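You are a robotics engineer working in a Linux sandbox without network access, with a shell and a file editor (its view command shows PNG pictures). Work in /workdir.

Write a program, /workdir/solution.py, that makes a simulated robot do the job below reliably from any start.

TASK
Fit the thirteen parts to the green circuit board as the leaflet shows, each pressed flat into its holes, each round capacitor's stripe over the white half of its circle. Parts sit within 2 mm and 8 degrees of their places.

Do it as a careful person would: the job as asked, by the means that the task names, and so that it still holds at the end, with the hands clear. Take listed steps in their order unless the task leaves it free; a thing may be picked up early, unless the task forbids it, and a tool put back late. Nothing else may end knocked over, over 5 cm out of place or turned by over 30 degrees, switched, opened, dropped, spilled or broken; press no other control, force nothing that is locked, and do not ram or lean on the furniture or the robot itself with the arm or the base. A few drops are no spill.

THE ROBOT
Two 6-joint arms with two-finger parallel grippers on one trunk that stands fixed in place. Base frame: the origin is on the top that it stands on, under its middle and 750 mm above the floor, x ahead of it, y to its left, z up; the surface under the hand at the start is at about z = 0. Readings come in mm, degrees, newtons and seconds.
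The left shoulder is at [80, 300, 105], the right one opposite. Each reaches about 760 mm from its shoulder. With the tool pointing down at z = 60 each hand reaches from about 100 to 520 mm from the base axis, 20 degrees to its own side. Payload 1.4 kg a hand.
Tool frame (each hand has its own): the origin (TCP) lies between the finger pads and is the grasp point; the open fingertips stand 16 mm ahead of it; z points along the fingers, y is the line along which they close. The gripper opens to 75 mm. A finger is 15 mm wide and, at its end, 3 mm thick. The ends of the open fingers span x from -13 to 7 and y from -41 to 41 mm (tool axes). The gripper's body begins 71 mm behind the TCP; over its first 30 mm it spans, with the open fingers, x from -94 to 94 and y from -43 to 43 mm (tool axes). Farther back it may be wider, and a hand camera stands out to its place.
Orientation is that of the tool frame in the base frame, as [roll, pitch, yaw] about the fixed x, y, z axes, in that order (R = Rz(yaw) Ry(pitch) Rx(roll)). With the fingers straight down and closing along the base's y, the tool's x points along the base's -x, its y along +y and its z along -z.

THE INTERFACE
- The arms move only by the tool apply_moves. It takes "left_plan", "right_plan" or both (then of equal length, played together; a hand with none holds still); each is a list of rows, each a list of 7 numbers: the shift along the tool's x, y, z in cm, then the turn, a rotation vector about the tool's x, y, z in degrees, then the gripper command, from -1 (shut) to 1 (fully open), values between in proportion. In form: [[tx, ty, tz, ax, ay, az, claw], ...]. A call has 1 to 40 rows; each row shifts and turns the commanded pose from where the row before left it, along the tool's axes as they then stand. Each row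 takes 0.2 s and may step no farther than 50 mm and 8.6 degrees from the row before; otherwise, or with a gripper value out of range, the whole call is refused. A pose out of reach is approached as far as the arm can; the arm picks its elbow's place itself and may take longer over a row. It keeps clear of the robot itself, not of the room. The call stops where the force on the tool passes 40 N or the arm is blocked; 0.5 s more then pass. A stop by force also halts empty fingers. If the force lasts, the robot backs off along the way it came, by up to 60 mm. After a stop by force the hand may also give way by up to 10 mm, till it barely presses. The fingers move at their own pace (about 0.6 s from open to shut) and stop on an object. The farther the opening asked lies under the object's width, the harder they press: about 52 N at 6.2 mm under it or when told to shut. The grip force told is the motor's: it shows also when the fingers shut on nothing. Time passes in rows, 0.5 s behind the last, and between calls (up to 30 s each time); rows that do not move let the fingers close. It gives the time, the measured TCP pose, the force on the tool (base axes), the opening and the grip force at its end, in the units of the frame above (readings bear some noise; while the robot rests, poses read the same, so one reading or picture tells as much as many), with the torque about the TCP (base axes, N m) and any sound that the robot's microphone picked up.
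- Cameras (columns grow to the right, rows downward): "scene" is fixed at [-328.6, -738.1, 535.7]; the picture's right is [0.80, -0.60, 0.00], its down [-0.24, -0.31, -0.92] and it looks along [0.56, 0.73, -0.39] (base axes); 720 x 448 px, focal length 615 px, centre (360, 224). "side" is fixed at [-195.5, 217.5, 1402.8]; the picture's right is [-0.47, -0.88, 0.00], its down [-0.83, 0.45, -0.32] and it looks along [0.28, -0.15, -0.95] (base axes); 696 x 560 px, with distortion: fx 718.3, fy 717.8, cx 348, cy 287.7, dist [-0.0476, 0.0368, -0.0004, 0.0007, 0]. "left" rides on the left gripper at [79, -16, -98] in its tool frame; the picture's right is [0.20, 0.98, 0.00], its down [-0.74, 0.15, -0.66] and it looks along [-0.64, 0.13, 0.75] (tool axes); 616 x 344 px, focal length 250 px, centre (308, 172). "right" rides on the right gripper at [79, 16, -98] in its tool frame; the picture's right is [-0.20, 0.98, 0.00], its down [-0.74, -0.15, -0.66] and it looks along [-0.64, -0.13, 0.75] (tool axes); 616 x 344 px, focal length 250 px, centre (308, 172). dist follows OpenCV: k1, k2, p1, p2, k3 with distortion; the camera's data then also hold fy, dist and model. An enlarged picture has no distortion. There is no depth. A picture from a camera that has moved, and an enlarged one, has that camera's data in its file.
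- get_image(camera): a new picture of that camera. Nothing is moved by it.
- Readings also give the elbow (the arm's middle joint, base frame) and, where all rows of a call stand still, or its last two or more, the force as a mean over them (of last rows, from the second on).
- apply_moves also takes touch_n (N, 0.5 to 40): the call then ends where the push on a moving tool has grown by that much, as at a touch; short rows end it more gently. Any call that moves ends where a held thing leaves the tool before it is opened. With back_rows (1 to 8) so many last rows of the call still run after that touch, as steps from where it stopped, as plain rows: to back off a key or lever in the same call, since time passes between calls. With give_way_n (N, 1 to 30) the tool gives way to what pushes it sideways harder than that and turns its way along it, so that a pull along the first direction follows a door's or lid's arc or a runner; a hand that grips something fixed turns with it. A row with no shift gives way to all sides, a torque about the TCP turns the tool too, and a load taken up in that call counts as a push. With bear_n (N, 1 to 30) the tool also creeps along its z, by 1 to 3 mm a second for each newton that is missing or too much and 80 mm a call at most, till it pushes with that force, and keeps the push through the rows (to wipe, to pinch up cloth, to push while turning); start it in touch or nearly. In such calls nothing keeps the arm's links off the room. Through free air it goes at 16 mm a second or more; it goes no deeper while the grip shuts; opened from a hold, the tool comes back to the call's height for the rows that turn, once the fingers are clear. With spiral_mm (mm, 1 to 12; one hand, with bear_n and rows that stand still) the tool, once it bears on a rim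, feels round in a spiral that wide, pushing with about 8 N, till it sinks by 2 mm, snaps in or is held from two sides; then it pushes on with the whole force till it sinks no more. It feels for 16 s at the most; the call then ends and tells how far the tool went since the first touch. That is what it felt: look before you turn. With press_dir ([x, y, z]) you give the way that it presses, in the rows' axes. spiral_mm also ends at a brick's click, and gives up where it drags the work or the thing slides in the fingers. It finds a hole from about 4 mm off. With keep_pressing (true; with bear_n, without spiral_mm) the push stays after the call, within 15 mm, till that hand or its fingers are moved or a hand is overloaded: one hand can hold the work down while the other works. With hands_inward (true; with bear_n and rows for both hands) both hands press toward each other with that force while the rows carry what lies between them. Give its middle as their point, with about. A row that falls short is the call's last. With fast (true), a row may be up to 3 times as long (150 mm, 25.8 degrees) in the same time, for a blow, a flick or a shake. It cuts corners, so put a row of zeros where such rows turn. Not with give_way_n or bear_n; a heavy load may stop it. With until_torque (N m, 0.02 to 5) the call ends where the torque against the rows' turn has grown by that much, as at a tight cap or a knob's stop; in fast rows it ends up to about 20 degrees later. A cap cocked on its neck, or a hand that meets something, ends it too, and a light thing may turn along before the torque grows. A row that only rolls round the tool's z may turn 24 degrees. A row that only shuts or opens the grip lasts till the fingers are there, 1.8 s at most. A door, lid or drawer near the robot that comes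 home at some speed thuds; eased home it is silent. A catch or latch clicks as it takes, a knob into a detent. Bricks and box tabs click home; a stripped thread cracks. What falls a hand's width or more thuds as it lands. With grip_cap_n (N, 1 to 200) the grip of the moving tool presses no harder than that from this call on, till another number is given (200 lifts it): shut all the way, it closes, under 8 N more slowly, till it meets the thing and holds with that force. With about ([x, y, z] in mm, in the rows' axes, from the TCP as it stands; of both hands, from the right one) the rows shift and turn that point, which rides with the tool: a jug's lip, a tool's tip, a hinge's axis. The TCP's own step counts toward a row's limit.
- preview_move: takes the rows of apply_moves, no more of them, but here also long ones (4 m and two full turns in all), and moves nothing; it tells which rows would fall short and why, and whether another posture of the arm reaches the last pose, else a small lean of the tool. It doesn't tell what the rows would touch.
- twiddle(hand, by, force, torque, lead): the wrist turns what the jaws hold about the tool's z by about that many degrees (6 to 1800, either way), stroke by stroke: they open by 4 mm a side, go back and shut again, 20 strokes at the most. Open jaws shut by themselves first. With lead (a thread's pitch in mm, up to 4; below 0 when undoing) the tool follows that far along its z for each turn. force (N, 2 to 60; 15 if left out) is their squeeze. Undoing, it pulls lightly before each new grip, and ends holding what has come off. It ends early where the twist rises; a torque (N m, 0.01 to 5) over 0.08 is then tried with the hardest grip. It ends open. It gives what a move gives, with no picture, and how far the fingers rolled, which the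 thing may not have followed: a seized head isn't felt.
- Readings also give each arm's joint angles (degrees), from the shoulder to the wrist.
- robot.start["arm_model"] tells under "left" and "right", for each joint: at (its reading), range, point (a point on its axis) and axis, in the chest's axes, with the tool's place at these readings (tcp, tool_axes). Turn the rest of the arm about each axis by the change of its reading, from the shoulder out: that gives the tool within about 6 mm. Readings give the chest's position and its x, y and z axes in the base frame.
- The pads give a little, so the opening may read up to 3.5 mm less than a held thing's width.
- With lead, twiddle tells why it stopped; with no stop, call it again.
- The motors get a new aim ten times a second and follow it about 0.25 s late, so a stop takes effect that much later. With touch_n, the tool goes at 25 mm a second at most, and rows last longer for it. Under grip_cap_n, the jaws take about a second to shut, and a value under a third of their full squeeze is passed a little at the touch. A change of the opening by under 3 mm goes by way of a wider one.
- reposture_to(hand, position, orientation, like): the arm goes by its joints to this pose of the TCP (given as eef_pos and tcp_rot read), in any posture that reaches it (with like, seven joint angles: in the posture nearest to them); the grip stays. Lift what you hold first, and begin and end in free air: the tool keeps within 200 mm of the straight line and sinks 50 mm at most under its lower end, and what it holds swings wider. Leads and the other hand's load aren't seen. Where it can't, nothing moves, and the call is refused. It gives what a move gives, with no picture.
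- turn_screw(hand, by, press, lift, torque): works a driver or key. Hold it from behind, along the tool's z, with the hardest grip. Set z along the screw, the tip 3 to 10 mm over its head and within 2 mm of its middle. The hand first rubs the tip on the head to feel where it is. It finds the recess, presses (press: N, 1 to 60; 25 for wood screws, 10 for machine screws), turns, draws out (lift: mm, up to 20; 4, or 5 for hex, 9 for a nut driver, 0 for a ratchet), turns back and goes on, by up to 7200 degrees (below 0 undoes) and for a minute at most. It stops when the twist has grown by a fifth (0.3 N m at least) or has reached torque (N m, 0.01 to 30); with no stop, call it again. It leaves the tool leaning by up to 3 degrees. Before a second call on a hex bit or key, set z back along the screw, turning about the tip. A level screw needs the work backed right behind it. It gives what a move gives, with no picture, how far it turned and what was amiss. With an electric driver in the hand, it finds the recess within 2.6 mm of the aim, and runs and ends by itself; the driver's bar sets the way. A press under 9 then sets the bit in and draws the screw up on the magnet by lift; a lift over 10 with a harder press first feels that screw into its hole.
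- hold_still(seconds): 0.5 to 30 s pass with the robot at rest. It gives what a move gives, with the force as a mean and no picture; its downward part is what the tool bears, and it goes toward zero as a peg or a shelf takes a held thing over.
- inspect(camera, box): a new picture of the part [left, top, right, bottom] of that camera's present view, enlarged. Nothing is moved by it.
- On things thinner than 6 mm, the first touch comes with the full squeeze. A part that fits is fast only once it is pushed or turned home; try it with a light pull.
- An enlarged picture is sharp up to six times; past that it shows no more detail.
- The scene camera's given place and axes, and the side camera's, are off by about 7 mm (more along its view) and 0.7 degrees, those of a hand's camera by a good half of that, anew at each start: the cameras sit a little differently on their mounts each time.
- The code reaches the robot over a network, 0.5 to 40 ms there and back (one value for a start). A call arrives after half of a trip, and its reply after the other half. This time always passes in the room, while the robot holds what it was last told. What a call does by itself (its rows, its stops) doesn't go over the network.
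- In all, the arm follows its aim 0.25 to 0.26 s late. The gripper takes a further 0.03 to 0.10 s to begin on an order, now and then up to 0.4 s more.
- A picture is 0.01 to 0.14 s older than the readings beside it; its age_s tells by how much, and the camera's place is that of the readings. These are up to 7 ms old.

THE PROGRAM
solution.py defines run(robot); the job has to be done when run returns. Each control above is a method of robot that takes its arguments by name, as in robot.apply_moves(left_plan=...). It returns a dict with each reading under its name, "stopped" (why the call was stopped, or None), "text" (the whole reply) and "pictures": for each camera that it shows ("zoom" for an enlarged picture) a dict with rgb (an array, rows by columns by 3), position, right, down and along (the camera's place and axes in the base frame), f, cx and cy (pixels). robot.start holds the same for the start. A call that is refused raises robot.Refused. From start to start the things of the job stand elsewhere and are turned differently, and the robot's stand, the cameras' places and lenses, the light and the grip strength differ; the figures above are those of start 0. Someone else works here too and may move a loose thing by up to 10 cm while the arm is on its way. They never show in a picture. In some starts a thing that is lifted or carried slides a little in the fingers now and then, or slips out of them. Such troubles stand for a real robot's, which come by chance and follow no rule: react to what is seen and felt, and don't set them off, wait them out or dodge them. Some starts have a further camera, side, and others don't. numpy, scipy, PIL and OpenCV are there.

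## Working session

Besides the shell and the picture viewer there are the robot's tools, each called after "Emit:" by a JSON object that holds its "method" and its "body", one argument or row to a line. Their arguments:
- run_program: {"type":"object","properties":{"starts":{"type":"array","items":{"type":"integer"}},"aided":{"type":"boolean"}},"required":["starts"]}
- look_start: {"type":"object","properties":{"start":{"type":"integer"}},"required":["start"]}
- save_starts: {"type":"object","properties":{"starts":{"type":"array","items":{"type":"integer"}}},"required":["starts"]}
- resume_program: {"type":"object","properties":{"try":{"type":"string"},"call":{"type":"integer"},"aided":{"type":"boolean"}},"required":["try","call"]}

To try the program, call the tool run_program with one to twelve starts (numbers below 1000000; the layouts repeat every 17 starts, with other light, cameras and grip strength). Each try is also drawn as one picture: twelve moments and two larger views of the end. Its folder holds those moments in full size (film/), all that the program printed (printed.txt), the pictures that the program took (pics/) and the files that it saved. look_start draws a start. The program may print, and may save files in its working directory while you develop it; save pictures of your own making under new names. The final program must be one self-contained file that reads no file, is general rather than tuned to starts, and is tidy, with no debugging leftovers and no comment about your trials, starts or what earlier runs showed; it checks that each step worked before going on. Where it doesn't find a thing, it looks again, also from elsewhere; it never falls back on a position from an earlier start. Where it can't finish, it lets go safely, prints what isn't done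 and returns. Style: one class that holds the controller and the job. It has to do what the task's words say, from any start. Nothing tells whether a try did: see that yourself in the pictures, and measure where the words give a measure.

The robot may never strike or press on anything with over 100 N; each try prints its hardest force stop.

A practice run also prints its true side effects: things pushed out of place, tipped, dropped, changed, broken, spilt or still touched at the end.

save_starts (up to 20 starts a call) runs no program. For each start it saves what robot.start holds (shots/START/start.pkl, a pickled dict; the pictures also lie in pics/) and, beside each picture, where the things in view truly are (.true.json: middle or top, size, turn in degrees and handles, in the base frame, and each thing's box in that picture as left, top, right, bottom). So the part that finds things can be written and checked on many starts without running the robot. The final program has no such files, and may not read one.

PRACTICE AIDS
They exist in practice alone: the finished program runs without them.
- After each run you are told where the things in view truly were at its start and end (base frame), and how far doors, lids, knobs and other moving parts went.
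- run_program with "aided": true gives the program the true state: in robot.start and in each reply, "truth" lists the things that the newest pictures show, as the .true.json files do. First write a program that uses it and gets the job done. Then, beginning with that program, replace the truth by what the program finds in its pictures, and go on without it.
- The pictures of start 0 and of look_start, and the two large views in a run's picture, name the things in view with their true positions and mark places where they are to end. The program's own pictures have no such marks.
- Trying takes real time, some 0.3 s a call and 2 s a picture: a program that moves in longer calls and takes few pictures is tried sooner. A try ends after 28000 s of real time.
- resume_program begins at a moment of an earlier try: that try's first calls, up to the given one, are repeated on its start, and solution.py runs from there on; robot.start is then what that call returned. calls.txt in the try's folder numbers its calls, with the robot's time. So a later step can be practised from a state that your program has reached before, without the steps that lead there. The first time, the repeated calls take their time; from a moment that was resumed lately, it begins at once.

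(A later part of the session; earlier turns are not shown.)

```bash
cd /workdir && cat src/r_job.py src/p_plan.py
```

```text
    # ------------------------------------------------------------ the job

    def take(self, part):
        """Pick a loose part up, or shove it to where that is easier."""
        plan = self.plan_pick(part, part.pose)
        on_board = covered(self.fixtures[2], part.pose[:3, 3])
        shove = None if on_board or (plan and plan.cost < HOPELESS) else self.plan_drag(part)
        if shove:
            self.drag(part, shove)
        elif plan:
            self.pick(part, plan)
        else:
            raise Missing(f"no hand can take the {part.kind.name}")

    def bring(self, hand, part):
        """Take a held part one step on toward its place."""
        grasp = inv(part.grip)[None]
        direct = self.slot_costs(hand, part, grasp).min() + hold_cost(part.kind, grasp)[0].clip(0, 5)
        handover = self.plan_handover(hand, part, grasp, np.zeros(1)) if direct > 4 and part.handovers < 2 else None
        if part.strikes > 3:
            self.put_down(hand, part)
        elif handover and handover.cost + 2 * part.handovers < direct:
            self.hand_over(hand, part, handover)
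        elif not np.isfinite(direct):
            self.put_down(hand, part)
        elif not part.shown and (part.kind.round or part.strikes >= 1):
            self.present(hand, part)
        else:
            self.insert(hand, part)

    def find_again(self, part):
        self.forget(part)
        spot = carry(part.pose, [part.kind.centre])[0]
        fit = self.examine(spot, [part.kind], 8.0)
        if fit:
            self.take_in(fit)
        else:
            self.survey(spot)
            self.comb_board(spot, 90)

    def advance(self, part):
        hand = self.holder(part)
        if hand:
            self.bring(hand, part)
        elif part.fitted:
            self.verify(part)
        elif part.sure:
            self.take(part)
        else:
            self.find_again(part)

    def recover(self):
        """After a step went wrong: see what the hands still hold, and get them clear."""
        self.failures += self.goals
        for hand in sorted(HANDS, key=lambda hand: bool(self.held[hand])):
            with suppress(Trouble):
                self.check_hold(hand)
            with suppress(Trouble):
                if not self.held[hand] and distance(self.tool(hand), self.tool(OTHER[hand])) < 60:
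                    self.glide(hand, self.tool(hand) @ shift(0, 0, -35))
                elif self.height(hand, self.true_joints(hand)) < CRUISE - 10:
                    self.rise(hand, 40)

    def occupant(self, slot):
        return next((part for part in self.parts if part.fitted and distance(part.slot, slot) < 1), None)

    def fit_step(self, name, slot):
        """Fit one part of a kind to a place and see that it sits there; False if that fails again and again."""
        self.failures, patience = [], 60.0
        while patience > 0:
            self.goals, part = [], self.occupant(slot)
            if part and part.sure:
                return True
            loose = (part for part in self.parts if part.kind.name == name and not part.fitted)
            part = part or min(loose, key=lambda part: (not self.holder(part), distance(part.pose, self.board @ slot)), default=None)
            patience -= 1 if part else 15
            try:
                if part:
                    part.slot = slot
                    self.advance(part)
                else:
                    self.survey()
                    if patience < 40:
                        self.comb_board(self.board[:3, 3], np.inf)
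            except Trouble as trouble:
                self.report(trouble)
                if part and self.holder(part):
                    part.strikes += 0.4 if isinstance(trouble, NoWay) else 1
                elif part and isinstance(trouble, Missing):
                    part.sure = False
                self.recover()
        return False

    def report(self, trouble):
        print(f"{self.reply['time_s']:.0f} s: {trouble}")

    def persist(self, action, *arguments):
        """Do something, with up to two more tries; False if none works."""
        for _ in range(3):
            self.goals = []
            try:
                action(*arguments)
                return True
            except Trouble as trouble:
                self.report(trouble)
                self.recover()
        return False

    def prepare(self):
        self.find_board()
        for hand in HANDS:
            self.calibrate(hand)
            self.white[hand] = grey_tint(self.look(hand).rgb)
        self.fixtures = fixture_blocks(self.board)

    def empty_hands(self):
        for hand in HANDS:
            if self.held[hand]:
                self.put_down(hand, self.held[hand])

    def go_over(self, steps):
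        """See to it that each of some places has its part, looking anew at those that are there."""
        for name, slot in steps:
            if self.occupant(slot):
                self.occupant(slot).sure = False
            self.fit_step(name, slot)
            self.persist(self.empty_hands)

    def work(self):
        steps = [(name, shift(u, v, 0)) for name, u, v in STEPS]
        if self.persist(self.withdraw) and self.persist(self.prepare):
            for count, step in enumerate(steps):
                pops = self.heard["pop"]
                self.go_over([step])
                if self.heard["pop"] > pops:
                    for part in self.parts:
                        part.snapped = False
                    self.go_over([step for step in steps[:count] if self.occupant(step[1])])
            for _ in range(3):
                heard = dict(self.heard)
                self.go_over(steps)
                if self.heard == heard:
                    break
        for hand in HANDS:
            self.persist(self.rest, hand)
        undone = [name for name, slot in steps if not self.occupant(slot)]
        print("Not fitted: " + ", ".join(undone) if undone else "All parts are fitted.")


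def run(robot):
    BoardFitter(robot).work()

    # ------------------------------------------------------------ choosing grasps

    def ill_fame(self, hand, T):
        """A cost for tool poses near those at which a hand has failed."""
        return sum(4 * ramp(distance(T, P), 25, 3) * ramp(angle_between(T, P), 40, 5) for by, P in self.failures if by == hand)

    def pose_cost(self, hand, part, T, widths):
        """How awkward tool poses are for a hand that comes down to them with these openings."""
        (q, above), room = self.solve(hand, np.stack([T, shift(0, 0, 35) @ T]))
        cost = 2 * shortfall(room.min(0), 3, 14) + 5 * (1 + T[:, 2, 2])
        cost += self.ill_fame(hand, T)
        k = np.flatnonzero(np.isfinite(cost))
        if len(k):
            spot = T[k, :3, 3].mean(0)
            blocks = [b for b in self.blocks(part) if gaps(np.r_[spot, 0.0][None], [b], 150.0) < 150]
            cost[k] += 0.5 * shortfall(skin_gaps(T[k], widths[k], blocks), 0.3, 1.2)
            k = np.flatnonzero(np.isfinite(cost))
            cost[k] += 3 * shortfall(skin_gaps(shift(0, 0, 4) @ T[k], widths[k], blocks), 0.8, 4.5)
            k = np.flatnonzero(np.isfinite(cost))
        if len(k):
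            balls = arm_balls(hand, self.arm[hand].foot, q[k], np.r_[hand_balls(hand), finger_balls(35)])
            cost[k] += 2 * shortfall(self.room_around(balls[:, :-14], self.blocks(part), self.body(OTHER[hand], REST)), 4, 20)
            cost[k] += 4 * shortfall(self.guard_room(hand, np.stack([q[k], above[k]])).min(0), 1, 16)
        return cost

    def pick_grasps(self, hand, part, P):
        """The grasps by which a hand can take a part that lies at P, their costs and their openings."""
        G = grasps(part.kind, P, 45)
        G = G[(carry(P @ G, [[TIP_MIDDLE, 0, TIP]])[:, 0, 2] > 0) & (self.solve(hand, P @ G)[1] > 3)]
        cost = hold_cost(part.kind, G)
        G, cost = G[np.isfinite(cost)], cost[np.isfinite(cost)]
        widths = grasp_width(part.kind, G)
        wide, narrow = (self.pose_cost(hand, part, P @ G, widths + extra) + extra_cost for extra, extra_cost in ((14, 0), (7, 1)))
        return Record(poses=G, cost=cost + np.minimum(wide, narrow), openings=widths + np.where(wide <= narrow, 14, 7))

    def slot_costs(self, hand, part, G):
        """For each way round that a part may sit in its place, how awkward grasps are there."""
        costs = []
        for way in part.kind.symmetries:
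            T = self.board @ part.slot @ way @ G
            lean = 4 * shortfall(-T[:, 2, 2], np.cos(np.radians(36)), np.cos(np.radians(12)))
            costs.append(lean + self.pose_cost(hand, part, T, grasp_width(part.kind, G) + 5))
        return np.array(costs)

    def slot_grasps(self, hand, part):
        """A choice of the grasps with which a hand can fit a part, and their costs."""
        G = grasps(part.kind, np.eye(4), 31)
        G = G[(np.abs(G[:, 2, 1]) < 0.01) & (carry(G, [[TIP_MIDDLE, 0, TIP]])[:, 0, 2] > 3)]
        cost = 1.5 * hold_cost(part.kind, G)
        G, cost = G[np.isfinite(cost)], cost[np.isfinite(cost)]
        cost += self.slot_costs(hand, part, G).min(0)
        k = np.argsort(cost)[:min(400, np.isfinite(cost).sum())]
        return G[k], cost[k]

    def pair_cost(self, giver, kind, given, taken):
        """How tight it is for the other hand to take a part by these grasps while the giver holds it by one."""
        D, cost = inv(given) @ taken, np.zeros(len(taken))
        own, widths = grasp_width(kind, given), grasp_width(kind, taken)
        for width in np.unique(widths):
            k, least = np.flatnonzero(widths == width), np.full(len(taken), np.inf)
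            for open_own, open_other, back in ((0, 0, 0), (0, 12, 0), (12, 0, 0), (0, 12, 14), (12, 0, 14)):
                if len(k):
                    fingers, bodies = hand_gaps(giver, own + open_own, OTHER[giver], width + open_other, D[k] @ shift(0, 0, -back))
                    least[k] = np.minimum(least[k], np.minimum(fingers, bodies / 4))
                    k = k[least[k] > 0.8]
            cost[widths == width] = 5 * shortfall(least[widths == width], 0.8, 4.0)
        return cost

    def stance(self, hand, q):
        return arm_balls(hand, self.arm[hand].foot, q, np.r_[finger_balls(40), hand_balls(hand)])

    def air_blocks(self):
        return self.fixed + self.walls + [block(np.eye(4), 2000, 2000, (0, 40))]

    def middle_stances(self, hand):
        """Free tool poses of a hand in the air between the arms, and their joint angles."""
        if hand not in self.stances:
            T = pose(Rotation.random(60000, random_state=0).as_matrix(), self.rng.uniform((170, -190, 80), (330, 190, 260), (60000, 3)))
            q, room = self.solve(hand, T)
            T, q = T[room > 8], q[room > 8]
            free = self.room_around(self.stance(hand, q), self.air_blocks(), self.body(OTHER[hand], REST)) > 22
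            free &= guard_gap(q) > 25
            self.stances[hand] = T[free], q[free]
        return self.stances[hand]

    def meeting(self, giver, D):
        """The giver's joint angles at which the other hand best reaches the pose D in the giver's tool frame, or None."""
        taker = OTHER[giver]
        T, q = self.middle_stances(giver)
        other, room = self.solve(taker, T @ D)
        T, q, other, room = T[room > 8], q[room > 8], other[room > 8], room[room > 8]
        if not len(T):
            return None
        room = np.minimum(room, self.solve(taker, T @ D @ shift(0, 0, -50))[1])
        one, two = self.stance(giver, q), self.stance(taker, other)
        apart = np.minimum(self.room_around(two, self.air_blocks(), one[:, :LINKS]), ball_gaps(one, two[:, :LINKS]) - 20)
        apart = np.minimum(apart, guard_gap(other) - 10)
        over_board = (np.abs(carry(inv(self.board), T[:, :3, 3])[:, :2]) < np.add(BOARD_HALF, 25)).all(1)
        cost = shortfall(room, 6, 22) + shortfall(apart, 6, 30) + T[:, 2, 3] / 150 + 0.3 * over_board
        cost += self.ill_fame(giver, T)
        return q[np.argmin(cost)] if np.isfinite(cost.min()) else None

    def plan_handover(self, giver, part, given, given_cost):
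        """The best pair of one of the giver's grasps and a grasp with which the other hand can fit the part, or None."""
        taken, taken_cost = self.slot_grasps(OTHER[giver], part)
        if not (len(taken) and len(given)):
            return None
        costs, unpaired = taken_cost + given_cost[:, None], np.ones(len(given), bool)
        for _ in range(len(given) + 25):
            a, b = np.unravel_index(np.argmin(costs + 0.3 * unpaired[:, None]), costs.shape)
            if not np.isfinite(costs[a, b]):
                break
            if unpaired[a]:
                costs[a] += self.pair_cost(giver, part.kind, given[a], taken)
                unpaired[a] = False
                continue
            joints = self.meeting(giver, inv(given[a]) @ taken[b])
            if joints is not None:
                return Record(cost=costs[a, b] + 2, given=a, taken=taken[b], joints=joints)
            costs[np.ix_(angle_between(given, given[a]) < 5, angle_between(taken, taken[b]) < 5)] = np.inf
        return None

    def plan_pick(self, part, P):
        """The best way to take a part that lies at P: to fit it at once, to hand it over, or only to move it."""
        options = {hand: self.pick_grasps(hand, part, P) for hand in HANDS}
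        options = {hand: option for hand, option in options.items() if np.isfinite(option.cost).any()}
        plans = []

        def offer(hand, k, cost):
            plans.append(Record(cost=cost, hand=hand, grasp=options[hand].poses[k], opening=options[hand].openings[k]))

        for hand, option in options.items():
            k = np.argsort(option.cost)[:1500]
            direct = option.cost[k] + self.slot_costs(hand, part, option.poses[k]).min(0)
            offer(hand, k[np.argmin(direct)], direct.min())
            offer(hand, k[0], option.cost[k[0]] + DETOUR)
        for hand, option in options.items():
            if min(plan.cost for plan in plans) > option.cost.min() + 3:
                k = varied(option.poses, option.cost, 70)
                handover = self.plan_handover(hand, part, option.poses[k], option.cost[k])
                if handover:
                    offer(hand, k[handover.given], handover.cost)
        return min(plans, key=lambda plan: plan.cost, default=None)

    def spot_cost(self, part, spots):
        """How awkward it would be to take a part from some spots on the bench."""
        around = [b for b in self.blocks(part) if b.pose[2, 3] + b.half[2] > 3]
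        balls = np.c_[spots[:, :2], np.tile([8.0, 0.0], (len(spots), 1))][:, None]
        room = np.minimum(gaps(balls, around, 90.0), rod_gaps(np.abs(balls), GUARD_STAND) - 15) - part.kind.model.radius
        reach = np.hypot(spots[:, 0] - BASE_X, np.abs(spots[:, 1]) - BASE_Y)
        return 8 * ramp(room, 55, -10) ** 2 + 12 * ramp(reach, 380, 620) + 3 * ramp(reach, 190, 110)

    def plan_drag(self, part, count=1500):
        """The best way to shove a part to a better spot with shut fingertips, from behind it or pressing on it, or None."""
        points = carry(part.pose, np.r_[part.kind.body, part.kind.tips])
        centre, floor, top = carry(part.pose, [part.kind.centre])[0], points[:, 2].min(), points[:, 2].max()
        points[:, 2] = np.maximum(points[:, 2], floor + 4)
        ways = (self.board[:3, :3] @ axis_rot(2, np.arange(0, 360, 10)))[:, :, 0]
        steps = ways[:, None] * np.arange(0, 101, 10)[:, None]
        around = [b for b in self.blocks(part) if b.pose[2, 3] + b.half[2] > floor + 4]
        free = gaps(np.pad(points + steps[:, :, None], ((0, 0),) * 3 + ((0, 1),)), around)
        open_way = np.logical_and.accumulate(free >= min(free[0, 0] - 0.8, 2.0), axis=1)
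        costs = self.spot_cost(part, (centre + steps).reshape(-1, 3)).reshape(free.shape) + np.linalg.norm(steps, axis=-1) / 60
        costs = np.where(open_way, costs, np.inf)[:, 2:]
        k = np.flatnonzero(np.isfinite(costs.min(1)))
        if not len(k):
            return None
        k = k[self.rng.integers(len(k), size=count)]
        behind = ((centre - points) @ ways[k].T).max(0) + self.rng.uniform(4, 30, count)
        on_top = self.rng.random(count) < 0.25
        behind[on_top] = 0
        tips = np.c_[centre[:2] - ways[k, :2] * behind[:, None], np.where(on_top, top + 3, floor + self.rng.uniform(3, 8, count))]
        leans, yaws = (axis_rot(2, self.rng.uniform(0, 360, count)) for _ in range(2))
        R = rot(leans[:, :, 0] * self.rng.uniform(0, 55, (count, 1))) @ yaws @ TOOL_DOWN
        T, step = pose(R, tips) @ shift(-TIP_MIDDLE, 0, -TIP), steps[k, 2 + costs[k].argmin(1)]
        ends = pose(None, step + ways[k] * np.maximum(behind - part.kind.size.max() / 2, 0)[:, None]) @ T
        base = costs[k].min(1) + behind / 12 + 4 * on_top + shortfall(skin_gaps(T, 0, [part.block]) + 2 * on_top, 2.0, 3.5)
        plans, shut = [], np.zeros(count)
        for hand in HANDS:
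            cost = base + (self.pose_cost(hand, part, T, shut) + self.pose_cost(hand, part, ends, shut)) / 2
            best = np.argmin(cost)
            plans.append(Record(cost=cost[best], hand=hand, start=T[best], end=ends[best], step=step[best], dip=9.0 * on_top[best]))
        return min((plan for plan in plans if np.isfinite(plan.cost)), key=lambda plan: plan.cost, default=None)
```

```bash
cd /workdir && cat src/a_geom.py src/h_errors.py src/i_grasps.py
```

```text
import re
from contextlib import suppress
from functools import lru_cache
from itertools import product
from types import SimpleNamespace as Record

import cv2
import numpy as np
from scipy.spatial import ConvexHull
from scipy.spatial.transform import Rotation

# Units: millimetres and degrees. A pose is a 4 x 4 matrix; most helpers take stacks of them.
HANDS = ("left", "right")
SIDE = {"left": 1.0, "right": -1.0}
OTHER = {"left": "right", "right": "left"}
UP = np.array([0.0, 0.0, 1.0])


# ---------------------------------------------------------------- poses

def unit(v):
    v = np.asarray(v, float)
    return v / np.maximum(np.linalg.norm(v, axis=-1, keepdims=True), 1e-12)


def rot(vec):
    """Rotation matrices of rotation vectors."""
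    vec = np.radians(np.asarray(vec, float))
    if vec.ndim == 1:
        return cv2.Rodrigues(vec)[0]
    return Rotation.from_rotvec(vec.reshape(-1, 3)).as_matrix().reshape(vec.shape + (3,))


def rotvec(R):
    """Rotation vectors of rotation matrices or poses."""
    R = np.asarray(R)[..., :3, :3]
    return Rotation.from_matrix(R.reshape(-1, 3, 3)).as_rotvec(degrees=True).reshape(R.shape[:-1])


def pose(R=None, p=(0, 0, 0)):
    R = np.eye(3) if R is None else np.asarray(R, float)
    p = np.asarray(p, float)
    T = np.zeros(np.broadcast_shapes(R.shape[:-2], p.shape[:-1]) + (4, 4))
    T[..., :3, :3], T[..., :3, 3], T[..., 3, 3] = R, p, 1.0
    return T


def shift(*p):
    return pose(None, np.ravel(p))


def turn(*vec):
    return pose(rot(np.ravel(vec)))


def twist(x):
    """Pose of six numbers: a shift and a rotation vector."""
    x = np.asarray(x, float)
    return pose(rot(x[..., 3:]), x[..., :3])


def untwist(T):
    return np.concatenate([T[..., :3, 3], rotvec(T)], -1)


def inv(T):
    R = np.swapaxes(T[..., :3, :3], -1, -2)
    return pose(R, -(R @ T[..., :3, 3:])[..., 0])


def carry(T, points):
    """Points (n x 3) taken through a pose or a stack of poses."""
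    return np.asarray(points, float) @ np.swapaxes(T[..., :3, :3], -1, -2) + T[..., None, :3, 3]


def angle_between(A, B):
    trace = np.einsum("...ij,...ij->...", A[..., :3, :3], B[..., :3, :3])
    return np.degrees(np.arccos(np.clip((trace - 1) / 2, -1, 1)))


def distance(A, B):
    return np.linalg.norm(A[..., :3, 3] - B[..., :3, 3], axis=-1)


def blend(A, B, t):
    """Poses on the straight way from A to B at the fractions t."""
    t = np.asarray(t, float)[:, None]
    return pose(A[:3, :3] @ rot(t * rotvec(inv(A) @ B)), A[:3, 3] + t * (B[:3, 3] - A[:3, 3]))


def batches(rows, size):
    return np.array_split(rows, len(rows) // size + 1)


def wrap(degrees):
    return (degrees + 180.0) % 360.0 - 180.0


# ---------------------------------------------------------------- the arms

BASE_X, BASE_Y, SHOULDER_X, SHOULDER_Z = 60.0, 300.0, 20.0, 105.0
UPPER_ARM, FOREARM, WRIST = 264.0, (245.0, 60.0), 74.0
WRIST_TO_TCP = np.array([44.0, 0.0, 166.3])
JOINT_LOW = np.array([-148.0, -88.0, 2.0, -88.0, 2.0, -118.0])
JOINT_HIGH = np.array([173.0, 118.0, 175.0, 88.0, 178.0, 118.0])
JOINT_COLUMNS = [0, 1, 3, 4, 5, 6]
TOOL_AXES = np.array([[0.0, 0.0, 1.0], [0.0, 1.0, 0.0], [-1.0, 0.0, 0.0]])
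TOOL_DOWN = np.diag([-1.0, 1.0, -1.0])
STIFFNESS = np.array([1.3, 1.3, 1.3, 0.17, 0.17, 0.17])


def axis_rot(axis, degrees):
    a = np.radians(degrees)
    c, s = np.cos(a), np.sin(a)
    i, j = (axis + 1) % 3, (axis + 2) % 3
    R = np.zeros(np.shape(a) + (3, 3))
    R[..., axis, axis], R[..., i, i], R[..., j, j], R[..., j, i], R[..., i, j] = 1.0, c, c, s, -s
    return R


def chain(hand, q):
    """Tool pose, a point on each joint's axis, and the axes, at the joint angles q."""
    q = np.asarray(q, float)
    s = SIDE[hand]
    R0 = axis_rot(2, -s * q[..., 0])
    R1 = R0 @ axis_rot(1, q[..., 1])
    R2 = R0 @ axis_rot(1, q[..., 1] + q[..., 2] - 90)
    R3 = R0 @ axis_rot(1, q[..., 1] + q[..., 2] + q[..., 3] - 90)
    R4 = R3 @ axis_rot(2, s * (q[..., 4] - 90))
    R5 = R4 @ axis_rot(0, -s * q[..., 5]) @ TOOL_AXES
    base = np.broadcast_to([BASE_X, s * BASE_Y, SHOULDER_Z], R0.shape[:-1])
    shoulder = base + SHOULDER_X * R0[..., 0]
    elbow = shoulder + UPPER_ARM * R1[..., 2]
    pitch = elbow + FOREARM[0] * R2[..., 0] + FOREARM[1] * R2[..., 2]
    wrist = pitch + WRIST * R3[..., 0]
    points = np.stack([base, shoulder, elbow, pitch, wrist, wrist], -2)
    axes = np.stack([-s * R0[..., 2], R0[..., 1], R0[..., 1], R0[..., 1], s * R3[..., 2], -s * R4[..., 0]], -2)
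    return pose(R5, wrist + R5 @ WRIST_TO_TCP), points, axes


def forward(hand, q):
    return chain(hand, q)[0]


def inverse(hand, T):
    """Joint angles of tool poses, and how far these lie inside the joints' ranges (below 0: outside)."""
    s = SIDE[hand]
    R = T[..., :3, :3]
    wrist = T[..., :3, 3] - R @ WRIST_TO_TCP - [BASE_X, s * BASE_Y, SHOULDER_Z]
    yaw = np.degrees(np.arctan2(wrist[..., 1], wrist[..., 0]))
    local = axis_rot(2, -yaw) @ R @ TOOL_AXES.T
    swing = np.degrees(np.arcsin(np.clip(local[..., 1, 0], -1, 1)))
    pitch = 70 + wrap(np.degrees(np.arctan2(-local[..., 2, 0], local[..., 0, 0])) - 70)
    roll = np.degrees(np.arctan2(-local[..., 1, 2], local[..., 1, 1]))
    out = np.hypot(wrist[..., 0], wrist[..., 1]) - SHOULDER_X - WRIST * np.cos(np.radians(pitch))
    rise = wrist[..., 2] + WRIST * np.sin(np.radians(pitch))
    fore = np.hypot(*FOREARM)
    cosine = (out ** 2 + rise ** 2 - UPPER_ARM ** 2 - fore ** 2) / (2 * UPPER_ARM * fore)
    bend = np.arccos(np.clip(cosine, -1, 1))
    lean = np.degrees(np.arctan2(out, rise) - np.arctan2(fore * np.sin(bend), UPPER_ARM + fore * np.cos(bend)))
    elbow = np.degrees(bend + np.arctan2(FOREARM[1], FOREARM[0]))
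    q = np.stack([-s * yaw, lean, elbow, pitch + 90 - lean - elbow, 90 + s * swing, -s * roll], -1)
    room = np.minimum(q - JOINT_LOW, JOINT_HIGH - q).min(-1)
    return q, np.minimum(room, np.where(np.abs(cosine) < 1, np.degrees(bend) - 12, -1e3 * np.abs(cosine)))


def gravity_torque(hand, q):
    """Rough torque (N m) of the arm's own weight about each joint."""
    T, points, axes = chain(hand, q)
    grip = carry(T, [[-40, 0, -85]])[..., 0, :]
    centres = [(points[..., k, :] + points[..., k + 1, :]) / 2 for k in (1, 2, 3)] + [points[..., 5, :], grip]
    torque = np.zeros(np.shape(q))
    for last, (mass, centre) in enumerate(zip((1.2, 0.9, 0.45, 0.4, 0.6), centres), 2):
        lever = np.cross(centre[..., None, :] - points, -UP)
        torque[..., :last] += 9.81e-3 * mass * (lever * axes).sum(-1)[..., :last]
    return torque


def push_leads(hand, q, point, force):
    """How far the soft joints' commands must lead for a point of the tool frame to push with a force."""
    T, points, axes = chain(hand, q)
    return np.cross(axes, carry(T, [point]) - points) @ force / 1000 / STIFFNESS


def camera_mount(hand):
    """The hand camera's designed pose in the tool frame."""
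    s = SIDE[hand]
    right = unit([0.2030 * s, 0.9792, 0.0])
    along = unit([-0.6429, 0.1333 * s, 0.7543])
    along = unit(along - right * (along @ right))
    return pose(np.stack([right, np.cross(along, right), along], 1), [79.0, -16.0 * s, -98.0])


# ---------------------------------------------------------------- how the arms differ from their readings

# An arm's errors, as usual values and spreads. For each joint: its offset, its bend under the arm's weight, its bend
# under the motor's pull, its play toward that pull and its play toward the weight. Then the camera's mount and the arm's foot.
USUAL_ERRORS = np.r_[np.zeros(6), 0, 0.05, 0.05, 0.33, 0.39, 0.25, 0.16, 0.08, 0.04, 0.09, 0.13, 0.14,
                     0.08, np.zeros(5), 0, 0.22, 0.05, 0.13, 0.12, 0.07, np.zeros(6), 0, 0, -1.0, 0, -0.9, 0]
ERROR_SPREAD = np.r_[0.3, 0.4, 0.5, 2.0, 1.2, 2.4, 0.01, 0.02, 0.07, 0.1, 0.2, 0.35, 0.08, 0.04, 0.02, 0.04, 0.08, 0.07,
                     0.04, 0.04, 0.03, 0.02, 0.05, 0.04, 0.01, 0.12, 0.06, 0.05, 0.05, 0.12,
                     3.0, 3.0, 4.0, 0.3, 0.3, 0.2, 9.0, 1.5, 1.5, 0.1, 0.45, 0.01]


def error_causes(hand, q, trail):
    """What each of a joint's five errors grows with; trail is the reading less the command."""
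    torque = gravity_torque(hand, q)
    trail = np.clip(trail + np.zeros_like(torque), -4, 4)
    return np.stack([np.ones_like(torque), torque, trail, np.clip(trail / 0.15, -1, 1), np.tanh(torque / 0.1)], -2)


def arm_model(hand, errors):
    """An arm as its errors make it."""
    base = shift(BASE_X, SIDE[hand] * BASE_Y, 0)
    return Record(errors=errors, joints=errors[:30].reshape(5, 6), mount=camera_mount(hand) @ twist(errors[30:36]),
                  foot=base @ twist(errors[36:]) @ inv(base))


def friction_lag(hand, q):
    """How far each moving joint usually trails its command."""
    return np.array([0.45, 0.25, 0.2, 0.78, 0.92, 0.82]) + np.array([0, 0.15, 0.18, 0.45, 0, 0]) * np.abs(gravity_torque(hand, q))


def sighting(view, fit):
    """What one view of the board tells about the camera's pose."""
    back = np.kron(np.eye(2), view.camera[:3, :3].T)
    spread = 2 * back @ fit.spread @ back.T + np.diag([0.35] * 3 + [0.1] * 3) ** 2
    return Record(hand=view.hand, q=view.q, causes=error_causes(view.hand, view.q, view.trail), seen=inv(view.camera) @ fit.pose,
                  weights=np.linalg.inv(np.linalg.cholesky(spread)))


def fit_errors(sightings, board, errors):
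    """The level board's pose and both arms' errors that best explain the sightings."""
    count = len(USUAL_ERRORS)
    spread = np.r_[100, 100, 0.5, 20, ERROR_SPREAD, ERROR_SPREAD]
    usual = np.r_[board[:2, 3], BOARD_HEIGHT, np.degrees(np.arctan2(board[1, 0], board[0, 0])), USUAL_ERRORS, USUAL_ERRORS]
    x = np.r_[usual[:4], errors["left"], errors["right"]]

    def misfit(hand, own, values):
        arm = arm_model(hand, values[4:])
        camera = arm.foot @ forward(hand, own.q + (own.causes * arm.joints).sum(1)) @ arm.mount
        seen = inv(camera) @ shift(values[:3]) @ turn(0, 0, values[3])
        return np.einsum("nij,nj->ni", own.weights, np.c_[seen[:, :3, 3] - own.seen[:, :3, 3], rotvec(seen @ inv(own.seen))]).ravel()

    for tolerance in (30.0, 8.0, 3.0, 3.0):
        information, pull = np.diag(spread ** -2.0), (usual - x) / spread ** 2
        for k, hand in enumerate(HANDS):
            seen_by = [s for s in sightings if s.hand == hand]
            if seen_by:
                own = Record(**{name: np.array([getattr(s, name) for s in seen_by]) for name in ("q", "causes", "seen", "weights")})
                columns = np.r_[0:4, 4 + k * count:4 + (k + 1) * count]
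                left = misfit(hand, own, x[columns])
                J = np.array([misfit(hand, own, x[columns] + step) - left for step in 0.01 * np.eye(len(columns))]) / 0.01
                trust = 1 / (1 + (left / tolerance) ** 2)
                information[np.ix_(columns, columns)] += (J * trust) @ J.T
                pull[columns] -= J @ (trust * left)
        x += np.linalg.solve(information, pull)
    return shift(x[:3]) @ turn(0, 0, x[3]), dict(zip(HANDS, x[4:].reshape(2, -1)))


# ---------------------------------------------------------------- grasps, as tool poses in a part's frame

TIP = FINGER[0, 0]
TIP_MIDDLE = FINGER[0, 1:3].mean()


def grasp_width(kind, G):
    return np.full(G.shape[:-2], kind.size[0]) if kind.round else kind.size[np.argmax(np.abs(G[..., :3, 1]), -1)]


def grasps(kind, P, lean):
    """The grasps of a part at the pose P in which the tool leans by so many degrees at most."""
    up = P[2, :3]
    azimuths = np.degrees(np.arctan2(up[1], up[0])) + np.arange(0, 360, 15) if kind.round else np.arange(0, 360, 90)
    R = (axis_rot(2, azimuths - 90)[:, None] @ TOOL_DOWN @ axis_rot(1, np.arange(-180, 180, 10))).reshape(-1, 3, 3)
    R = R[(R[:, :, 2] @ up < -np.cos(np.radians(lean))) & (np.abs(R[:, :, 1] @ up) < (0.3 if kind.round else 0.55))]
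    k, side, depth = (a.ravel() for a in np.meshgrid(np.arange(len(R)), np.arange(-14, 15, 2.0), (7, 8.5, 10, 11.5, 13, 16, 20)))
    near = ((kind.body - kind.centre) @ R)[..., 2].min(1)
    G = pose(R[k], kind.centre + np.einsum("nij,nj->ni", R[k], np.c_[side - TIP_MIDDLE, 0 * side, near[k] + depth - TIP]))
    return G[(np.abs(G[:, 2, 2]) < 0.7) | (np.abs(side) <= 4 + depth * np.abs(G[:, 2, 0]))]


def pad_cover(kind, G):
    """The area (mm2) by which a finger's pad lies on the part, and how far that area's middle is off the part's axis."""
    steps = (np.arange(12) + 0.5) / 12
    across = unit(np.cross(G[:, :3, 1], UP))
    breadth = np.full(len(G), 5.0) if kind.round else np.abs(across) @ kind.size
    a, z = (m.ravel() for m in np.meshgrid(steps - 0.5, steps * kind.size[2]))
    spots = (across * breadth[:, None])[:, None] * a[:, None] + UP * z[:, None]
    x, _, z = np.moveaxis((spots - G[:, None, :3, 3]) @ G[:, :3, :3], -1, 0)
    inside = np.minimum.reduce([TIP - z, z + 8, FINGER[0, 2] - x, (x - np.interp(-z, -FINGER[:, 0], FINGER[:, 1])) * 0.7])
    under = ramp(inside, -0.5, 2.0)
    return under.mean(1) * breadth * kind.size[2] * (2 if kind.round else 1), under @ a * breadth / np.maximum(under.sum(1), 1e-6)


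def shortfall(value, least, good):
    """A cost that is 0 from a good value on, 1 at the least value and endless below it."""
    return np.where(value < least, np.inf, ramp(value, good, least) ** 2)


def hold_cost(kind, G):
    """How poorly grasps hold a part."""
    area, off = np.concatenate([pad_cover(kind, some) for some in batches(G, 500)], axis=1)
    return 3 * shortfall(area, 16, 12 * kind.size.prod() ** (1 / 3) - 90) + (off / (1.5 if kind.round else 7)) ** 2


def squared(kind, grip):
    """A part's pose in the tool frame once the pads have centred it and laid themselves flat on it."""
    R = grip[:3, :3]
    normal = unit(R[:, :2] @ R[1, :2]) if kind.round else R[:, np.argmax(np.abs(R[1]))]
    centre = carry(grip, [kind.centre])[0]
    R = rot(np.degrees(np.arcsin(np.cross(normal * np.sign(normal[1]), (0, 1, 0))))) @ R
    return pose(R, centre * (1, 0, 1) - R @ kind.centre)


def part_block(kind, T):
    half = kind.size / 2
    return block(T, half[0], half[1], (0, kind.size[2]), kind.round)


def skin_gaps(T, widths, blocks):
    """How far the fingers, at each pose and opening, stay from the blocks."""
    least, widths = np.empty(len(T)), np.round(widths + np.zeros(len(T)))
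    for width in np.unique(widths):
        least[widths == width] = np.concatenate([gaps(place_balls(some, finger_skin(width)), blocks, 12.0) for some in batches(T[widths == width], 500)])
    return least


def hand_gaps(one, one_width, two, two_width, D):
    """The gap between two grippers' fingers and that between their bodies, with the second at poses D in the first's frame."""
    least = []
    for width, other, T in ((one_width, two_width, D), (two_width, one_width, inv(D))):
        pack, skin = finger_screen(round(float(width))), finger_skin(round(float(other)))
        points = carry(T, skin[skin[:, 2] > -25, :3]).reshape(-1, 3).T.astype(np.float32)
        heights = [(planes[:, :3] @ points + planes[:, 3:]).max(0) for planes in np.split(pack.planes, pack.first[1:])]
        least.append(np.min(heights, axis=0).reshape(len(D), -1).min(1))
    rear = [finger_balls(width)[finger_balls(width)[:, 2] < -30] for width in (one_width, two_width)]
    bodies = ball_gaps(np.r_[hand_balls(one), rear[0]], place_balls(D, np.r_[hand_balls(two), rear[1]]))
    return np.minimum(*least), bodies


def varied(G, cost, count):
    """The cheapest grasps that differ from each other by more than a small shift along the fingers."""
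    order, chosen = np.argsort(cost)[:np.isfinite(cost).sum()], []
    while len(order) and len(chosen) < count:
        chosen.append(order[0])
        apart = carry(inv(G[order[0]]), G[order, :3, 3]) / (1.0, 1.0, 4.0)
        order = order[(np.linalg.norm(apart, axis=1) > 1.5) | (angle_between(G[order], G[order[0]]) > 12)]
    return np.array(chosen, int)


def unrolled(kind, P, former):
    """The turn about its own axis that takes a round part's frame from P back to its former roll."""
    return turn(0, 0, rotvec(inv(P) @ former)[2] * kind.round)


def seating(kind, seat, P, eye, unsure):
    """How a held part that is pushed against its seat stands there; its distance from the eye is unsure by so much."""
    E = inv(seat) @ P
    ray = unit(E[:3, 3] - (inv(seat) @ eye)[:3, 3])
    moved = carry(E, kind.tips) - kind.tips + np.linspace(-unsure, unsure, 41)[:, None, None] * ray
    stray, height = np.linalg.norm(moved[..., :2].mean(1), axis=-1), moved[..., 2].mean(1)
    tilt = np.degrees(np.arccos(min(E[2, 2], 1.0)))
    return Record(entered=((stray < 0.9) & (height < 3.6)).any(), deep=((stray < 0.9) & (height < 2.0)).any(),
                  home=(stray < 0.9).any() and (height < 0.8).all() and tilt < 4)


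def sits_well(found):
    """Whether a part that has this pose against its seat is flat on the board and straight in its place."""
    turned = rotvec(found)
    return np.hypot(*found[:2, 3]) < 1.5 and found[2, 3] < 1.2 and np.hypot(*turned[:2]) < 4.5 and abs(turned[2]) < 5.5
```

```bash
cd /workdir && cat src/b_shapes.py src/d_fit.py src/f_board.py
```

```text
# ---------------------------------------------------------------- shapes

PAINTS = ("dark", "metal", "light", "yellow", "blue", "green", "cream", "copper", "red")
PIN_LENGTH, PIN_RADIUS = 4.7, 0.48


def corners(x, y, z):
    """The corners of a box; each span is a pair or a half width."""
    spans = [(-s, s) if np.isscalar(s) else s for s in (x, y, z)]
    return np.array(np.meshgrid(*spans, indexing="ij"), float).reshape(3, -1).T


def bevelled(x, y, z, bevel):
    points = corners(x, y, z)
    inward = bevel * np.sign(points.mean(0) - points)
    return np.concatenate([points + inward * keep for keep in 1 - np.eye(3)])


def lathe(profile, at=(0, 0, 0), axis=2, sides=32):
    """The points of a round body, from (radius, height) pairs."""
    a = (np.arange(sides) + 0.5) * 2 * np.pi / sides
    rings = [np.c_[r * np.cos(a), r * np.sin(a), np.full(sides, h)] for r, h in profile]
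    return np.roll(np.concatenate(rings), axis + 1, axis=1) + at


def faces_of(points):
    """The planes that bound a convex body: rows (n, d), with n . x + d below 0 inside."""
    return np.unique(ConvexHull(points).equations.round(5), axis=0)


def bundle(bodies):
    """Convex bodies, each given by its planes, packed for ray tests."""
    return Record(planes=np.concatenate(bodies).astype(np.float32), first=np.cumsum([0] + [len(b) for b in bodies[:-1]]))


def hidden(pack, points, eye, grow):
    """Which points a packed set of bodies, grown by a margin, hides from the eye."""
    if len(points) > 5000:
        return np.concatenate([hidden(pack, some, eye, grow) for some in batches(points, 4000)])
    normals, offsets = pack.planes[:, :3], pack.planes[:, 3:] - np.float32(grow)
    here = normals @ points.T.astype(np.float32) + offsets
    there = normals @ eye.astype(np.float32)[:, None] + offsets
    crossing = here / (here - there + np.float32(1e-9))
    enter = np.where(here > 0, np.where(there > 0, 2, crossing), 0)
    leave = np.where(there > 0, crossing, 1)
    return (np.maximum.reduceat(enter, pack.first) < np.minimum.reduceat(leave, pack.first)).any(0)


def piece(points, paint, outline=1.0, crease=0.4, hides=True):
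    """A convex piece of a model. Its outline and its creases count by these weights."""
    return Record(points=np.asarray(points, float), paint=paint, outline=outline, crease=crease, hides=hides)


def pins(*places):
    profile = [(0.1, -PIN_LENGTH), (PIN_RADIUS, 1.2 - PIN_LENGTH), (PIN_RADIUS, 0.0)]
    return [piece(lathe(profile, (x, y, 0), sides=8), "metal", 1.6, 0.0, False) for x, y in places]


def mark(start, end, normal):
    """A line between two paints on a model's face, as rows of its edge table."""
    count = max(1, round(np.linalg.norm(end - start) / 0.9))
    points = start + (np.arange(count)[:, None] + 0.5) / count * (end - start)
    return np.c_[points, np.tile(np.r_[unit(end - start), normal, normal, 0.0, 1.2], (count, 1))]


def build_model(pieces, marks=(), spacing=0.9):
    """Sample points on the edges and the faces of the pieces.

    An edge row holds a point, a direction, the two faces' normals, and its weights as outline and as crease.
    A spot row holds a point, a normal, an area and a paint.
    """
    edges, spots = list(marks), []
    rng = np.random.default_rng(0)
    for p in pieces:
        hull = ConvexHull(p.points)
        normals = hull.equations[:, :3]
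        one, corner = np.divmod(np.arange(hull.neighbors.size), 3)
        two = hull.neighbors.ravel()
        fold = (normals[one] * normals[two]).sum(1)
        keep = (one < two) & (fold < 0.9995)
        one, two, corner, fold = one[keep], two[keep], corner[keep], fold[keep]
        start = p.points[hull.simplices[one, (corner + 1) % 3]]
        along = p.points[hull.simplices[one, (corner + 2) % 3]] - start
        length = np.linalg.norm(along, axis=1)
        count = np.maximum(1, np.round(length / spacing)).astype(int)
        k = np.repeat(np.arange(len(count)), count)
        t = (np.arange(len(k)) - (np.cumsum(count) - count)[k] + 0.5) / count[k]
        share = np.minimum(length / count, 2 * spacing)[k] * (length[k] > 0.35)
        edges.append(np.c_[start[k] + t[:, None] * along[k], unit(along)[k], normals[one[k]], normals[two[k]],
                           share * p.outline, share * p.crease * (fold[k] < 0.85)])
        triangles = p.points[hull.simplices]
        area = np.linalg.norm(np.cross(triangles[:, 1] - triangles[:, 0], triangles[:, 2] - triangles[:, 0]), axis=1) / 2
        count = int(np.ceil(area.sum() / 4))
        k = np.searchsorted(np.cumsum(area), (np.arange(count) + 0.5) * area.sum() / count)
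        places = np.einsum("nc,ncd->nd", rng.dirichlet(np.ones(3), count), triangles[k])
        spots.append(np.c_[places, normals[k], np.full(count, area.sum() / count), np.full(count, PAINTS.index(p.paint))])
    edges, spots = np.concatenate(edges), np.concatenate(spots)
    cloud = np.concatenate([p.points for p in pieces])
    middle = (cloud.min(0) + cloud.max(0)) / 2
    return Record(edges=edges[edges[:, 12] + edges[:, 13] > 0], spots=spots, middle=middle, sketches=None, line_width=0.0, swell=1.2,
                  radius=np.linalg.norm(cloud - middle, axis=1).max(),
                  body=bundle([faces_of(p.points) for p in pieces if p.hides]))


# ---------------------------------------------------------------- fitting a model to pictures

def project(view, points):
    """Pixels and depths of points."""
    local = (points - view.camera[:3, 3]) @ view.camera[:3, :3]
    depth = np.maximum(local[..., 2], 1e-3)
    return local[..., :2] / depth[..., None] * view.f + view.centre, depth


def sample(image, pixels):
    pixels = pixels.astype(np.float32)
    return cv2.remap(image, pixels[..., 0], pixels[..., 1], cv2.INTER_LINEAR, borderMode=cv2.BORDER_REPLICATE)


def in_picture(view, pixels, border=2):
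    return ((pixels >= border) & (pixels <= np.array(view.rgb.shape[1::-1]) - 1 - border)).all(-1)


def tones(view):
    """The picture as brightness and two colour differences, evened out for its exposure."""
    if view.tones is None:
        root = np.sqrt(view.rgb.astype(np.float32) + 8)
        mix = np.array([[0.3, 0.5, 0.2], [1.0, -1.0, 0.0], [0.5, 0.5, -1.0]], np.float32)
        view.tones = cv2.GaussianBlur(cv2.transform(root / np.median(root[::8, ::8]), mix), (0, 0), 0.9)
    return view.tones


def seen_edges(model, eye):
    """Points, directions and weights of the edges that show from an eye, in the model's frame."""
    e = model.edges
    ray = eye - e[:, :3]
    one, two = (ray * e[:, 6:9]).sum(1) > 0, (ray * e[:, 9:12]).sum(1) > 0
    weight = np.where(one != two, e[:, 12], e[:, 13] * one)
    k = np.flatnonzero(weight)
    k = k[~hidden(model.body, e[k, :3], eye, -0.05)]
    return e[k, :3], e[k, 3:6], weight[k] * np.linalg.norm(np.cross(e[k, 3:6], unit(ray[k])), axis=1)


def seen_spots(model, eye):
    """Points, seen areas and paints of the face spots that show from an eye."""
    s = model.spots
    facing = (unit(eye - s[:, :3]) * s[:, 3:6]).sum(1)
    k = np.flatnonzero(facing > 0.15)
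    k = k[~hidden(model.body, s[k, :3], eye, -0.05)]
    return s[k, :3], s[k, 6] * facing[k], s[k, 7].astype(int)


def unscreened(view, points, grow=0.6):
    """Which points neither the balls nor the convex bodies that a view knows of hide from it."""
    eye = view.camera[:3, 3]
    balls = view.balls[:, :3] - eye
    along = np.clip(unit(points - eye) @ balls.T, 0, np.linalg.norm(points - eye, axis=1)[:, None])
    clear = ((balls ** 2).sum(1) - along ** 2 > view.balls[:, 3] ** 2).all(1)
    for frame, pack in view.screens:
        back = inv(frame)
        clear[clear] = ~hidden(pack, carry(back, points[clear]), carry(back, [eye])[0], grow)
    return clear


def screened(view, screens):
    """A view with some more bodies that hide things in it."""
    return Record(**{**vars(view), "tones": tones(view), "screens": view.screens + list(screens)})


def trace_edges(model, T, view, slide, reach, thin=1):
    """Look across each of the model's edges, up to reach mm to each side, for steps or white lines in the picture."""
    points, along, weight = (a[::thin] for a in seen_edges(model, carry(inv(T), [view.camera[:3, 3]])[0]))
    points, along = carry(T, points) + view.camera[:3, :2] @ slide, along @ T[:3, :3].T
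    pixels, depth = project(view, points)
    keep = in_picture(view, pixels, 4) & unscreened(view, points)
    if keep.sum() < 6:
        return None
    points, along, weight, pixels, depth = (a[keep] for a in (points, along, weight * thin, pixels, depth))
    across = unit(np.cross(along, points - view.camera[:3, 3]))
    scale = (view.f / depth)[:, None]
    normal = unit(across @ view.camera[:3, :2])
    gain = np.linalg.norm(across @ view.camera[:3, :2], axis=1)
    step = max(reach / 16, 0.7 / scale.mean())
    offsets = step * np.arange(-np.ceil(reach / step) - 2, np.ceil(reach / step) + 3)
    line = pixels[:, None] + (normal * scale)[:, None] * offsets[:, None]
    side = (normal[:, ::-1] * [1, -1] * scale * 0.35)[:, None]
    rows = [sample(tones(view), line + k * side) for k in (-1, 0, 1)]
    mean = (rows[0] + rows[1] + rows[2]) / 3
    if model.line_width:
        lag = max(1, round(max(model.line_width, 2 / scale.mean()) / step))
        light = np.pad(mean[..., 0] + mean[..., 1], ((0, 0), (lag - 1, lag - 1)), "edge")
        one, two = light[:, lag:-lag] - light[:, :-2 * lag], light[:, lag:-lag] - light[:, 2 * lag:]
        slope = np.maximum(np.minimum(one + two, 5 * np.minimum(one, two)), 0) / 6
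    else:
        rise = ((mean[:, 2:] - mean[:, :-2]) ** 2).sum(-1)
        stray = ((rows[2] - rows[0])[:, 1:-1] ** 2).sum(-1) * (step / 0.35) ** 2
        slope = np.sqrt(np.maximum(rise - stray, 0)) / min(1.0, 2 * step * scale.mean() / 3)
    before, peak, after = slope[:, :-2], slope[:, 1:-1], slope[:, 2:]
    strength = np.where((peak > before) & (peak >= after), peak ** 2 / (peak ** 2 + EDGE_STEP ** 2), 0)
    best = np.argsort(-strength, axis=1)[:, :6]
    before, peak, after, strength = (np.take_along_axis(a, best, 1) for a in (before, peak, after, strength))
    offset = offsets[2:-2][best] + step * np.clip((before - after) / (2 * (before + after - 2 * peak) - 1e-9), -0.5, 0.5)
    return Record(points=points, across=across / gain[:, None], weight=weight, offset=offset, strength=strength, pixels=pixels)


EDGE_STEP = 0.035
FINE = ((0.9, 0.3, 0.15), (0.7, 0.15, 0.11))
WIDE = ((3.2, 1.6, 0.9), (2.2, 0.9, 0.5), (1.4, 0.5, 0.3))


def doubts(R, shifts, turns):
    """The covariance of a pose that may shift along and turn about the axes R by these spreads."""
    R = np.kron(np.eye(2), R[:3, :3])
    return R @ np.diag(np.r_[shifts, turns] ** 2.0) @ R.T


def belief(T, covariance):
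    return T, np.linalg.inv(covariance)


def refine(model, T, views, stages, prior=None, slides=None):
    """Pull a model's pose onto the edges in the views.

    Each stage is (reach, first spread, last spread) in mm. The prior is a pose with an information matrix for
    shifts of the model's middle and turns about it. Each view may slide sideways by its own doubt, and the model
    may swell by some percent, as its seen size tells little about its distance.
    """
    slides = np.zeros((len(views), 2)) if slides is None else slides.copy()
    x = np.zeros(7 + slides.size)
    hold = np.repeat([1 / v.doubt ** 2 for v in views], 2)
    for reach, first, last in stages:
        centre = carry(T, [model.middle])[0]
        rows, traces = [], []
        for k, view in enumerate(views):
            trace = trace_edges(model, T, view, slides[k], reach, 2 if reach > 1.5 else 1)
            if trace:
                J = np.zeros((len(trace.points), len(x)))
                J[:, :3], J[:, 3:6] = trace.across, np.radians(np.cross(trace.points - centre, trace.across))
                J[:, 6 + 2 * k:8 + 2 * k] = trace.across @ view.camera[:3, :2]
                J[:, -1] = (trace.across * (trace.points - centre)).sum(1) / 100
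                rows.append(J)
                traces.append(trace)
        if not traces:
            return None
        J = np.concatenate(rows)
        weight, offset, strength = (np.concatenate([getattr(t, n) for t in traces]) for n in ("weight", "offset", "strength"))
        base, pull = np.diag(np.r_[[1e-3] * 3, [3e-4] * 3, hold, model.swell ** -2]), np.r_[np.zeros(6), -hold * slides.ravel(), 0]
        if prior:
            wanted = np.r_[carry(prior[0], [model.middle])[0] - centre, rotvec(prior[0] @ inv(T))]
            base[:6, :6] += prior[1]
            pull[:6] = prior[1] @ wanted
        x[:-1] = 0
        for spread in np.geomspace(first, last, 4):
            match = strength * np.exp(-0.5 * ((offset - (J @ x)[:, None]) / spread) ** 2)
            match *= (weight / (match.sum(1) + 0.3) / (4 * spread ** 2))[:, None]
            information = base + (J.T * match.sum(1)) @ J
            x = np.linalg.solve(information, pull + J.T @ (match * offset).sum(1))
        T = shift(centre + x[:3]) @ turn(x[3:6]) @ shift(-centre) @ T
        slides += x[6:-1].reshape(-1, 2)
    support = (strength * np.exp(-0.5 * ((offset - (J @ x)[:, None]) / max(last, 0.16)) ** 2)).max(1)
    return Record(pose=T, slides=slides, swell=x[-1], support=support @ weight / weight.sum(), length=weight.sum(),
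                  evidence=(support - 0.36) @ weight, spread=np.linalg.inv(information)[:6, :6])


# ---------------------------------------------------------------- the board

# The leaflet's steps in their order: a kind of part and its place, in the frame of the board's top face.
STEPS = (("terminal", 100, 26), ("inlet", -98, -24), ("varistor", -64, 22), ("film capacitor", -94, 22),
         ("coil", 90, -6), ("choke", -62, -24), ("small capacitor", 61, -6), ("small capacitor", 61, -34),
         ("small capacitor", 90, -34), ("transformer", 23, 0), ("large capacitor", -22, -24),
         ("silver heat sink", -24, 27), ("black heat sink", 62, 31))
BOARD_HALF, BOARD_HEIGHT = (108.0, 48.0), 22.0
CIRCLES = {"coil": 7.2, "small capacitor": 7.0, "large capacitor": 13.1}


def rectangle(half_x, half_y):
    return np.array([(-half_x, -half_y), (half_x, -half_y), (half_x, half_y), (-half_x, half_y)], float)


def arc(radius, start=0.0, end=360.0):
    a = np.radians(np.linspace(start, end, round(radius ** 0.6 * (end - start) / 40) + 1))
    return radius * np.c_[np.cos(a), np.sin(a)]


def board_lines():
    """The white lines on the board, as pairs of end points."""
    strokes = []
    for name, u, v in STEPS:
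        size, places = KINDS[name][:2]
        if name == "coil":
            own = [arc(CIRCLES[name])]
        elif name in CIRCLES:
            own, places = [arc(CIRCLES[name], -84, 84)], places[1:]
        else:
            own = [rectangle(size[0] / 2 + 0.5, size[1] / 2 + (1.5 if "sink" in name else 0.5))[[0, 1, 2, 3, 0]]]
        strokes += [stroke + (u, v) for stroke in own + [arc(1.4) + place for place in places]]
    ends = np.concatenate([np.stack([stroke[:-1], stroke[1:]], 1) for stroke in strokes])
    return np.pad(ends, ((0, 0), (0, 0), (0, 1)))


def board_model():
    lines = board_lines()
    return Record(edges=np.concatenate([mark(*ends, UP) for ends in lines]), middle=np.zeros(3), lines=lines, line_width=0.8, swell=1e-3,
                  body=bundle([faces_of(corners(*BOARD_HALF, (-1.6, -0.1)))]))


def flatten(view, frame, half, grain, image=None):
    """A view's picture as it lies on the plane z = 0 of a frame: columns along x, rows along y."""
    back = inv(view.camera) @ frame
    lens = np.array([[view.f, 0, view.centre[0]], [0, view.f, view.centre[1]], [0, 0, 1]])
    grid = np.array([[grain, 0, grain / 2 - half[0]], [0, grain, grain / 2 - half[1]], [0, 0, 1]])
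    plane = back[:3, [0, 1, 3]] @ grid
    size = round(2 * half[0] / grain), round(2 * half[1] / grain)
    flat = cv2.warpPerspective(view.rgb if image is None else image, lens @ plane, size, flags=cv2.INTER_LINEAR | cv2.WARP_INVERSE_MAP)
    flat[plane[2, 0] * np.arange(size[0]) + plane[2, 1] * np.arange(size[1])[:, None] + plane[2, 2] < 20] = 0
    return flat


def green_of(rgb):
    red, green, blue = np.moveaxis(rgb.astype(np.float32) + 4, -1, 0)
    return (green > 1.25 * red) & (green > 1.05 * blue)


def board_candidates(view):
    """Rough poses of the large green patches in a view."""
    frame, half, grain = shift(300, 100, BOARD_HEIGHT), (300, 700), 3.0
    green = cv2.morphologyEx(green_of(flatten(view, frame, half, grain)).astype(np.uint8), cv2.MORPH_CLOSE, np.ones((5, 5)))
    poses = []
    for outline in cv2.findContours(green, cv2.RETR_EXTERNAL, cv2.CHAIN_APPROX_SIMPLE)[0]:
        if 5000 < cv2.contourArea(outline) * grain ** 2 < 45000:
            centre, sides, angle = cv2.minAreaRect(outline)
            place = frame @ shift(*((np.array(centre) + 0.5) * grain - half), 0)
            poses += [place @ turn(0, 0, angle + 90 * (sides[1] > sides[0]) + flip) for flip in (0, 180)]
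    return poses


def match_print(model, view, guess, reach):
    """The pose near a guess at which the board's print best covers the white lines on green in a view."""
    grain, half = 1.5, np.array([114, 54])
    drawing = np.zeros(8 * half[::-1], np.uint8)
    cv2.polylines(drawing, np.round((model.lines[..., :2] + half) * 4).astype(np.int32), False, 255, 2)
    drawing = cv2.resize(drawing, None, fx=1 / 6, fy=1 / 6, interpolation=cv2.INTER_AREA)

    def lines(image):
        return cv2.GaussianBlur(np.minimum(cv2.morphologyEx(image, cv2.MORPH_TOPHAT, np.ones((5, 5))), 50).astype(np.float32), (0, 0), 1.1)

    pattern = lines(drawing)
    pattern -= cv2.GaussianBlur(pattern, (0, 0), 4)
    smooth = cv2.GaussianBlur(view.rgb, (0, 0), max(0.3, 0.4 * grain * view.f / distance(view.camera, guess)))
    toward = unit(view.camera[:3, 3] - guess[:3, 3]) * distance(view.camera, guess)
    best = (-np.inf, guess)
    for scale in (-0.05, 0.0, 0.05):
        for angle in np.arange(-3, 4) * 2.5:
            frame = shift(scale * toward) @ guess @ turn(0, 0, angle)
            flat = flatten(view, frame, half + reach, grain, smooth)
            near_green = cv2.blur(green_of(flat).astype(np.float32), (7, 7)) > 0.2
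            _, score, _, at = cv2.minMaxLoc(cv2.matchTemplate(lines(flat[..., 0]) * near_green, pattern, cv2.TM_CCORR))
            best = max(best, (score, frame @ shift(*(np.array(at) * grain - reach), 0)), key=lambda pair: pair[0])
    return best[1]


FAR = ((7.0, 3.5, 2.0), (4.5, 2.2, 1.2))


def locate_board(model, view, guess, reach):
    """The board's pose as a view shows it, from a guess that may be off by reach mm."""
    rough = match_print(model, view, guess, reach)
    loose = np.diag(1 / np.array([15.0, 15, 15, 4, 4, 4]) ** 2)
    blur = max(0.15, 0.35 * distance(view.camera, guess) / view.f)
    return refine(model, rough, [view], FAR + WIDE + ((1.5, 2 * blur, blur),) * 2, (rough, loose))
```

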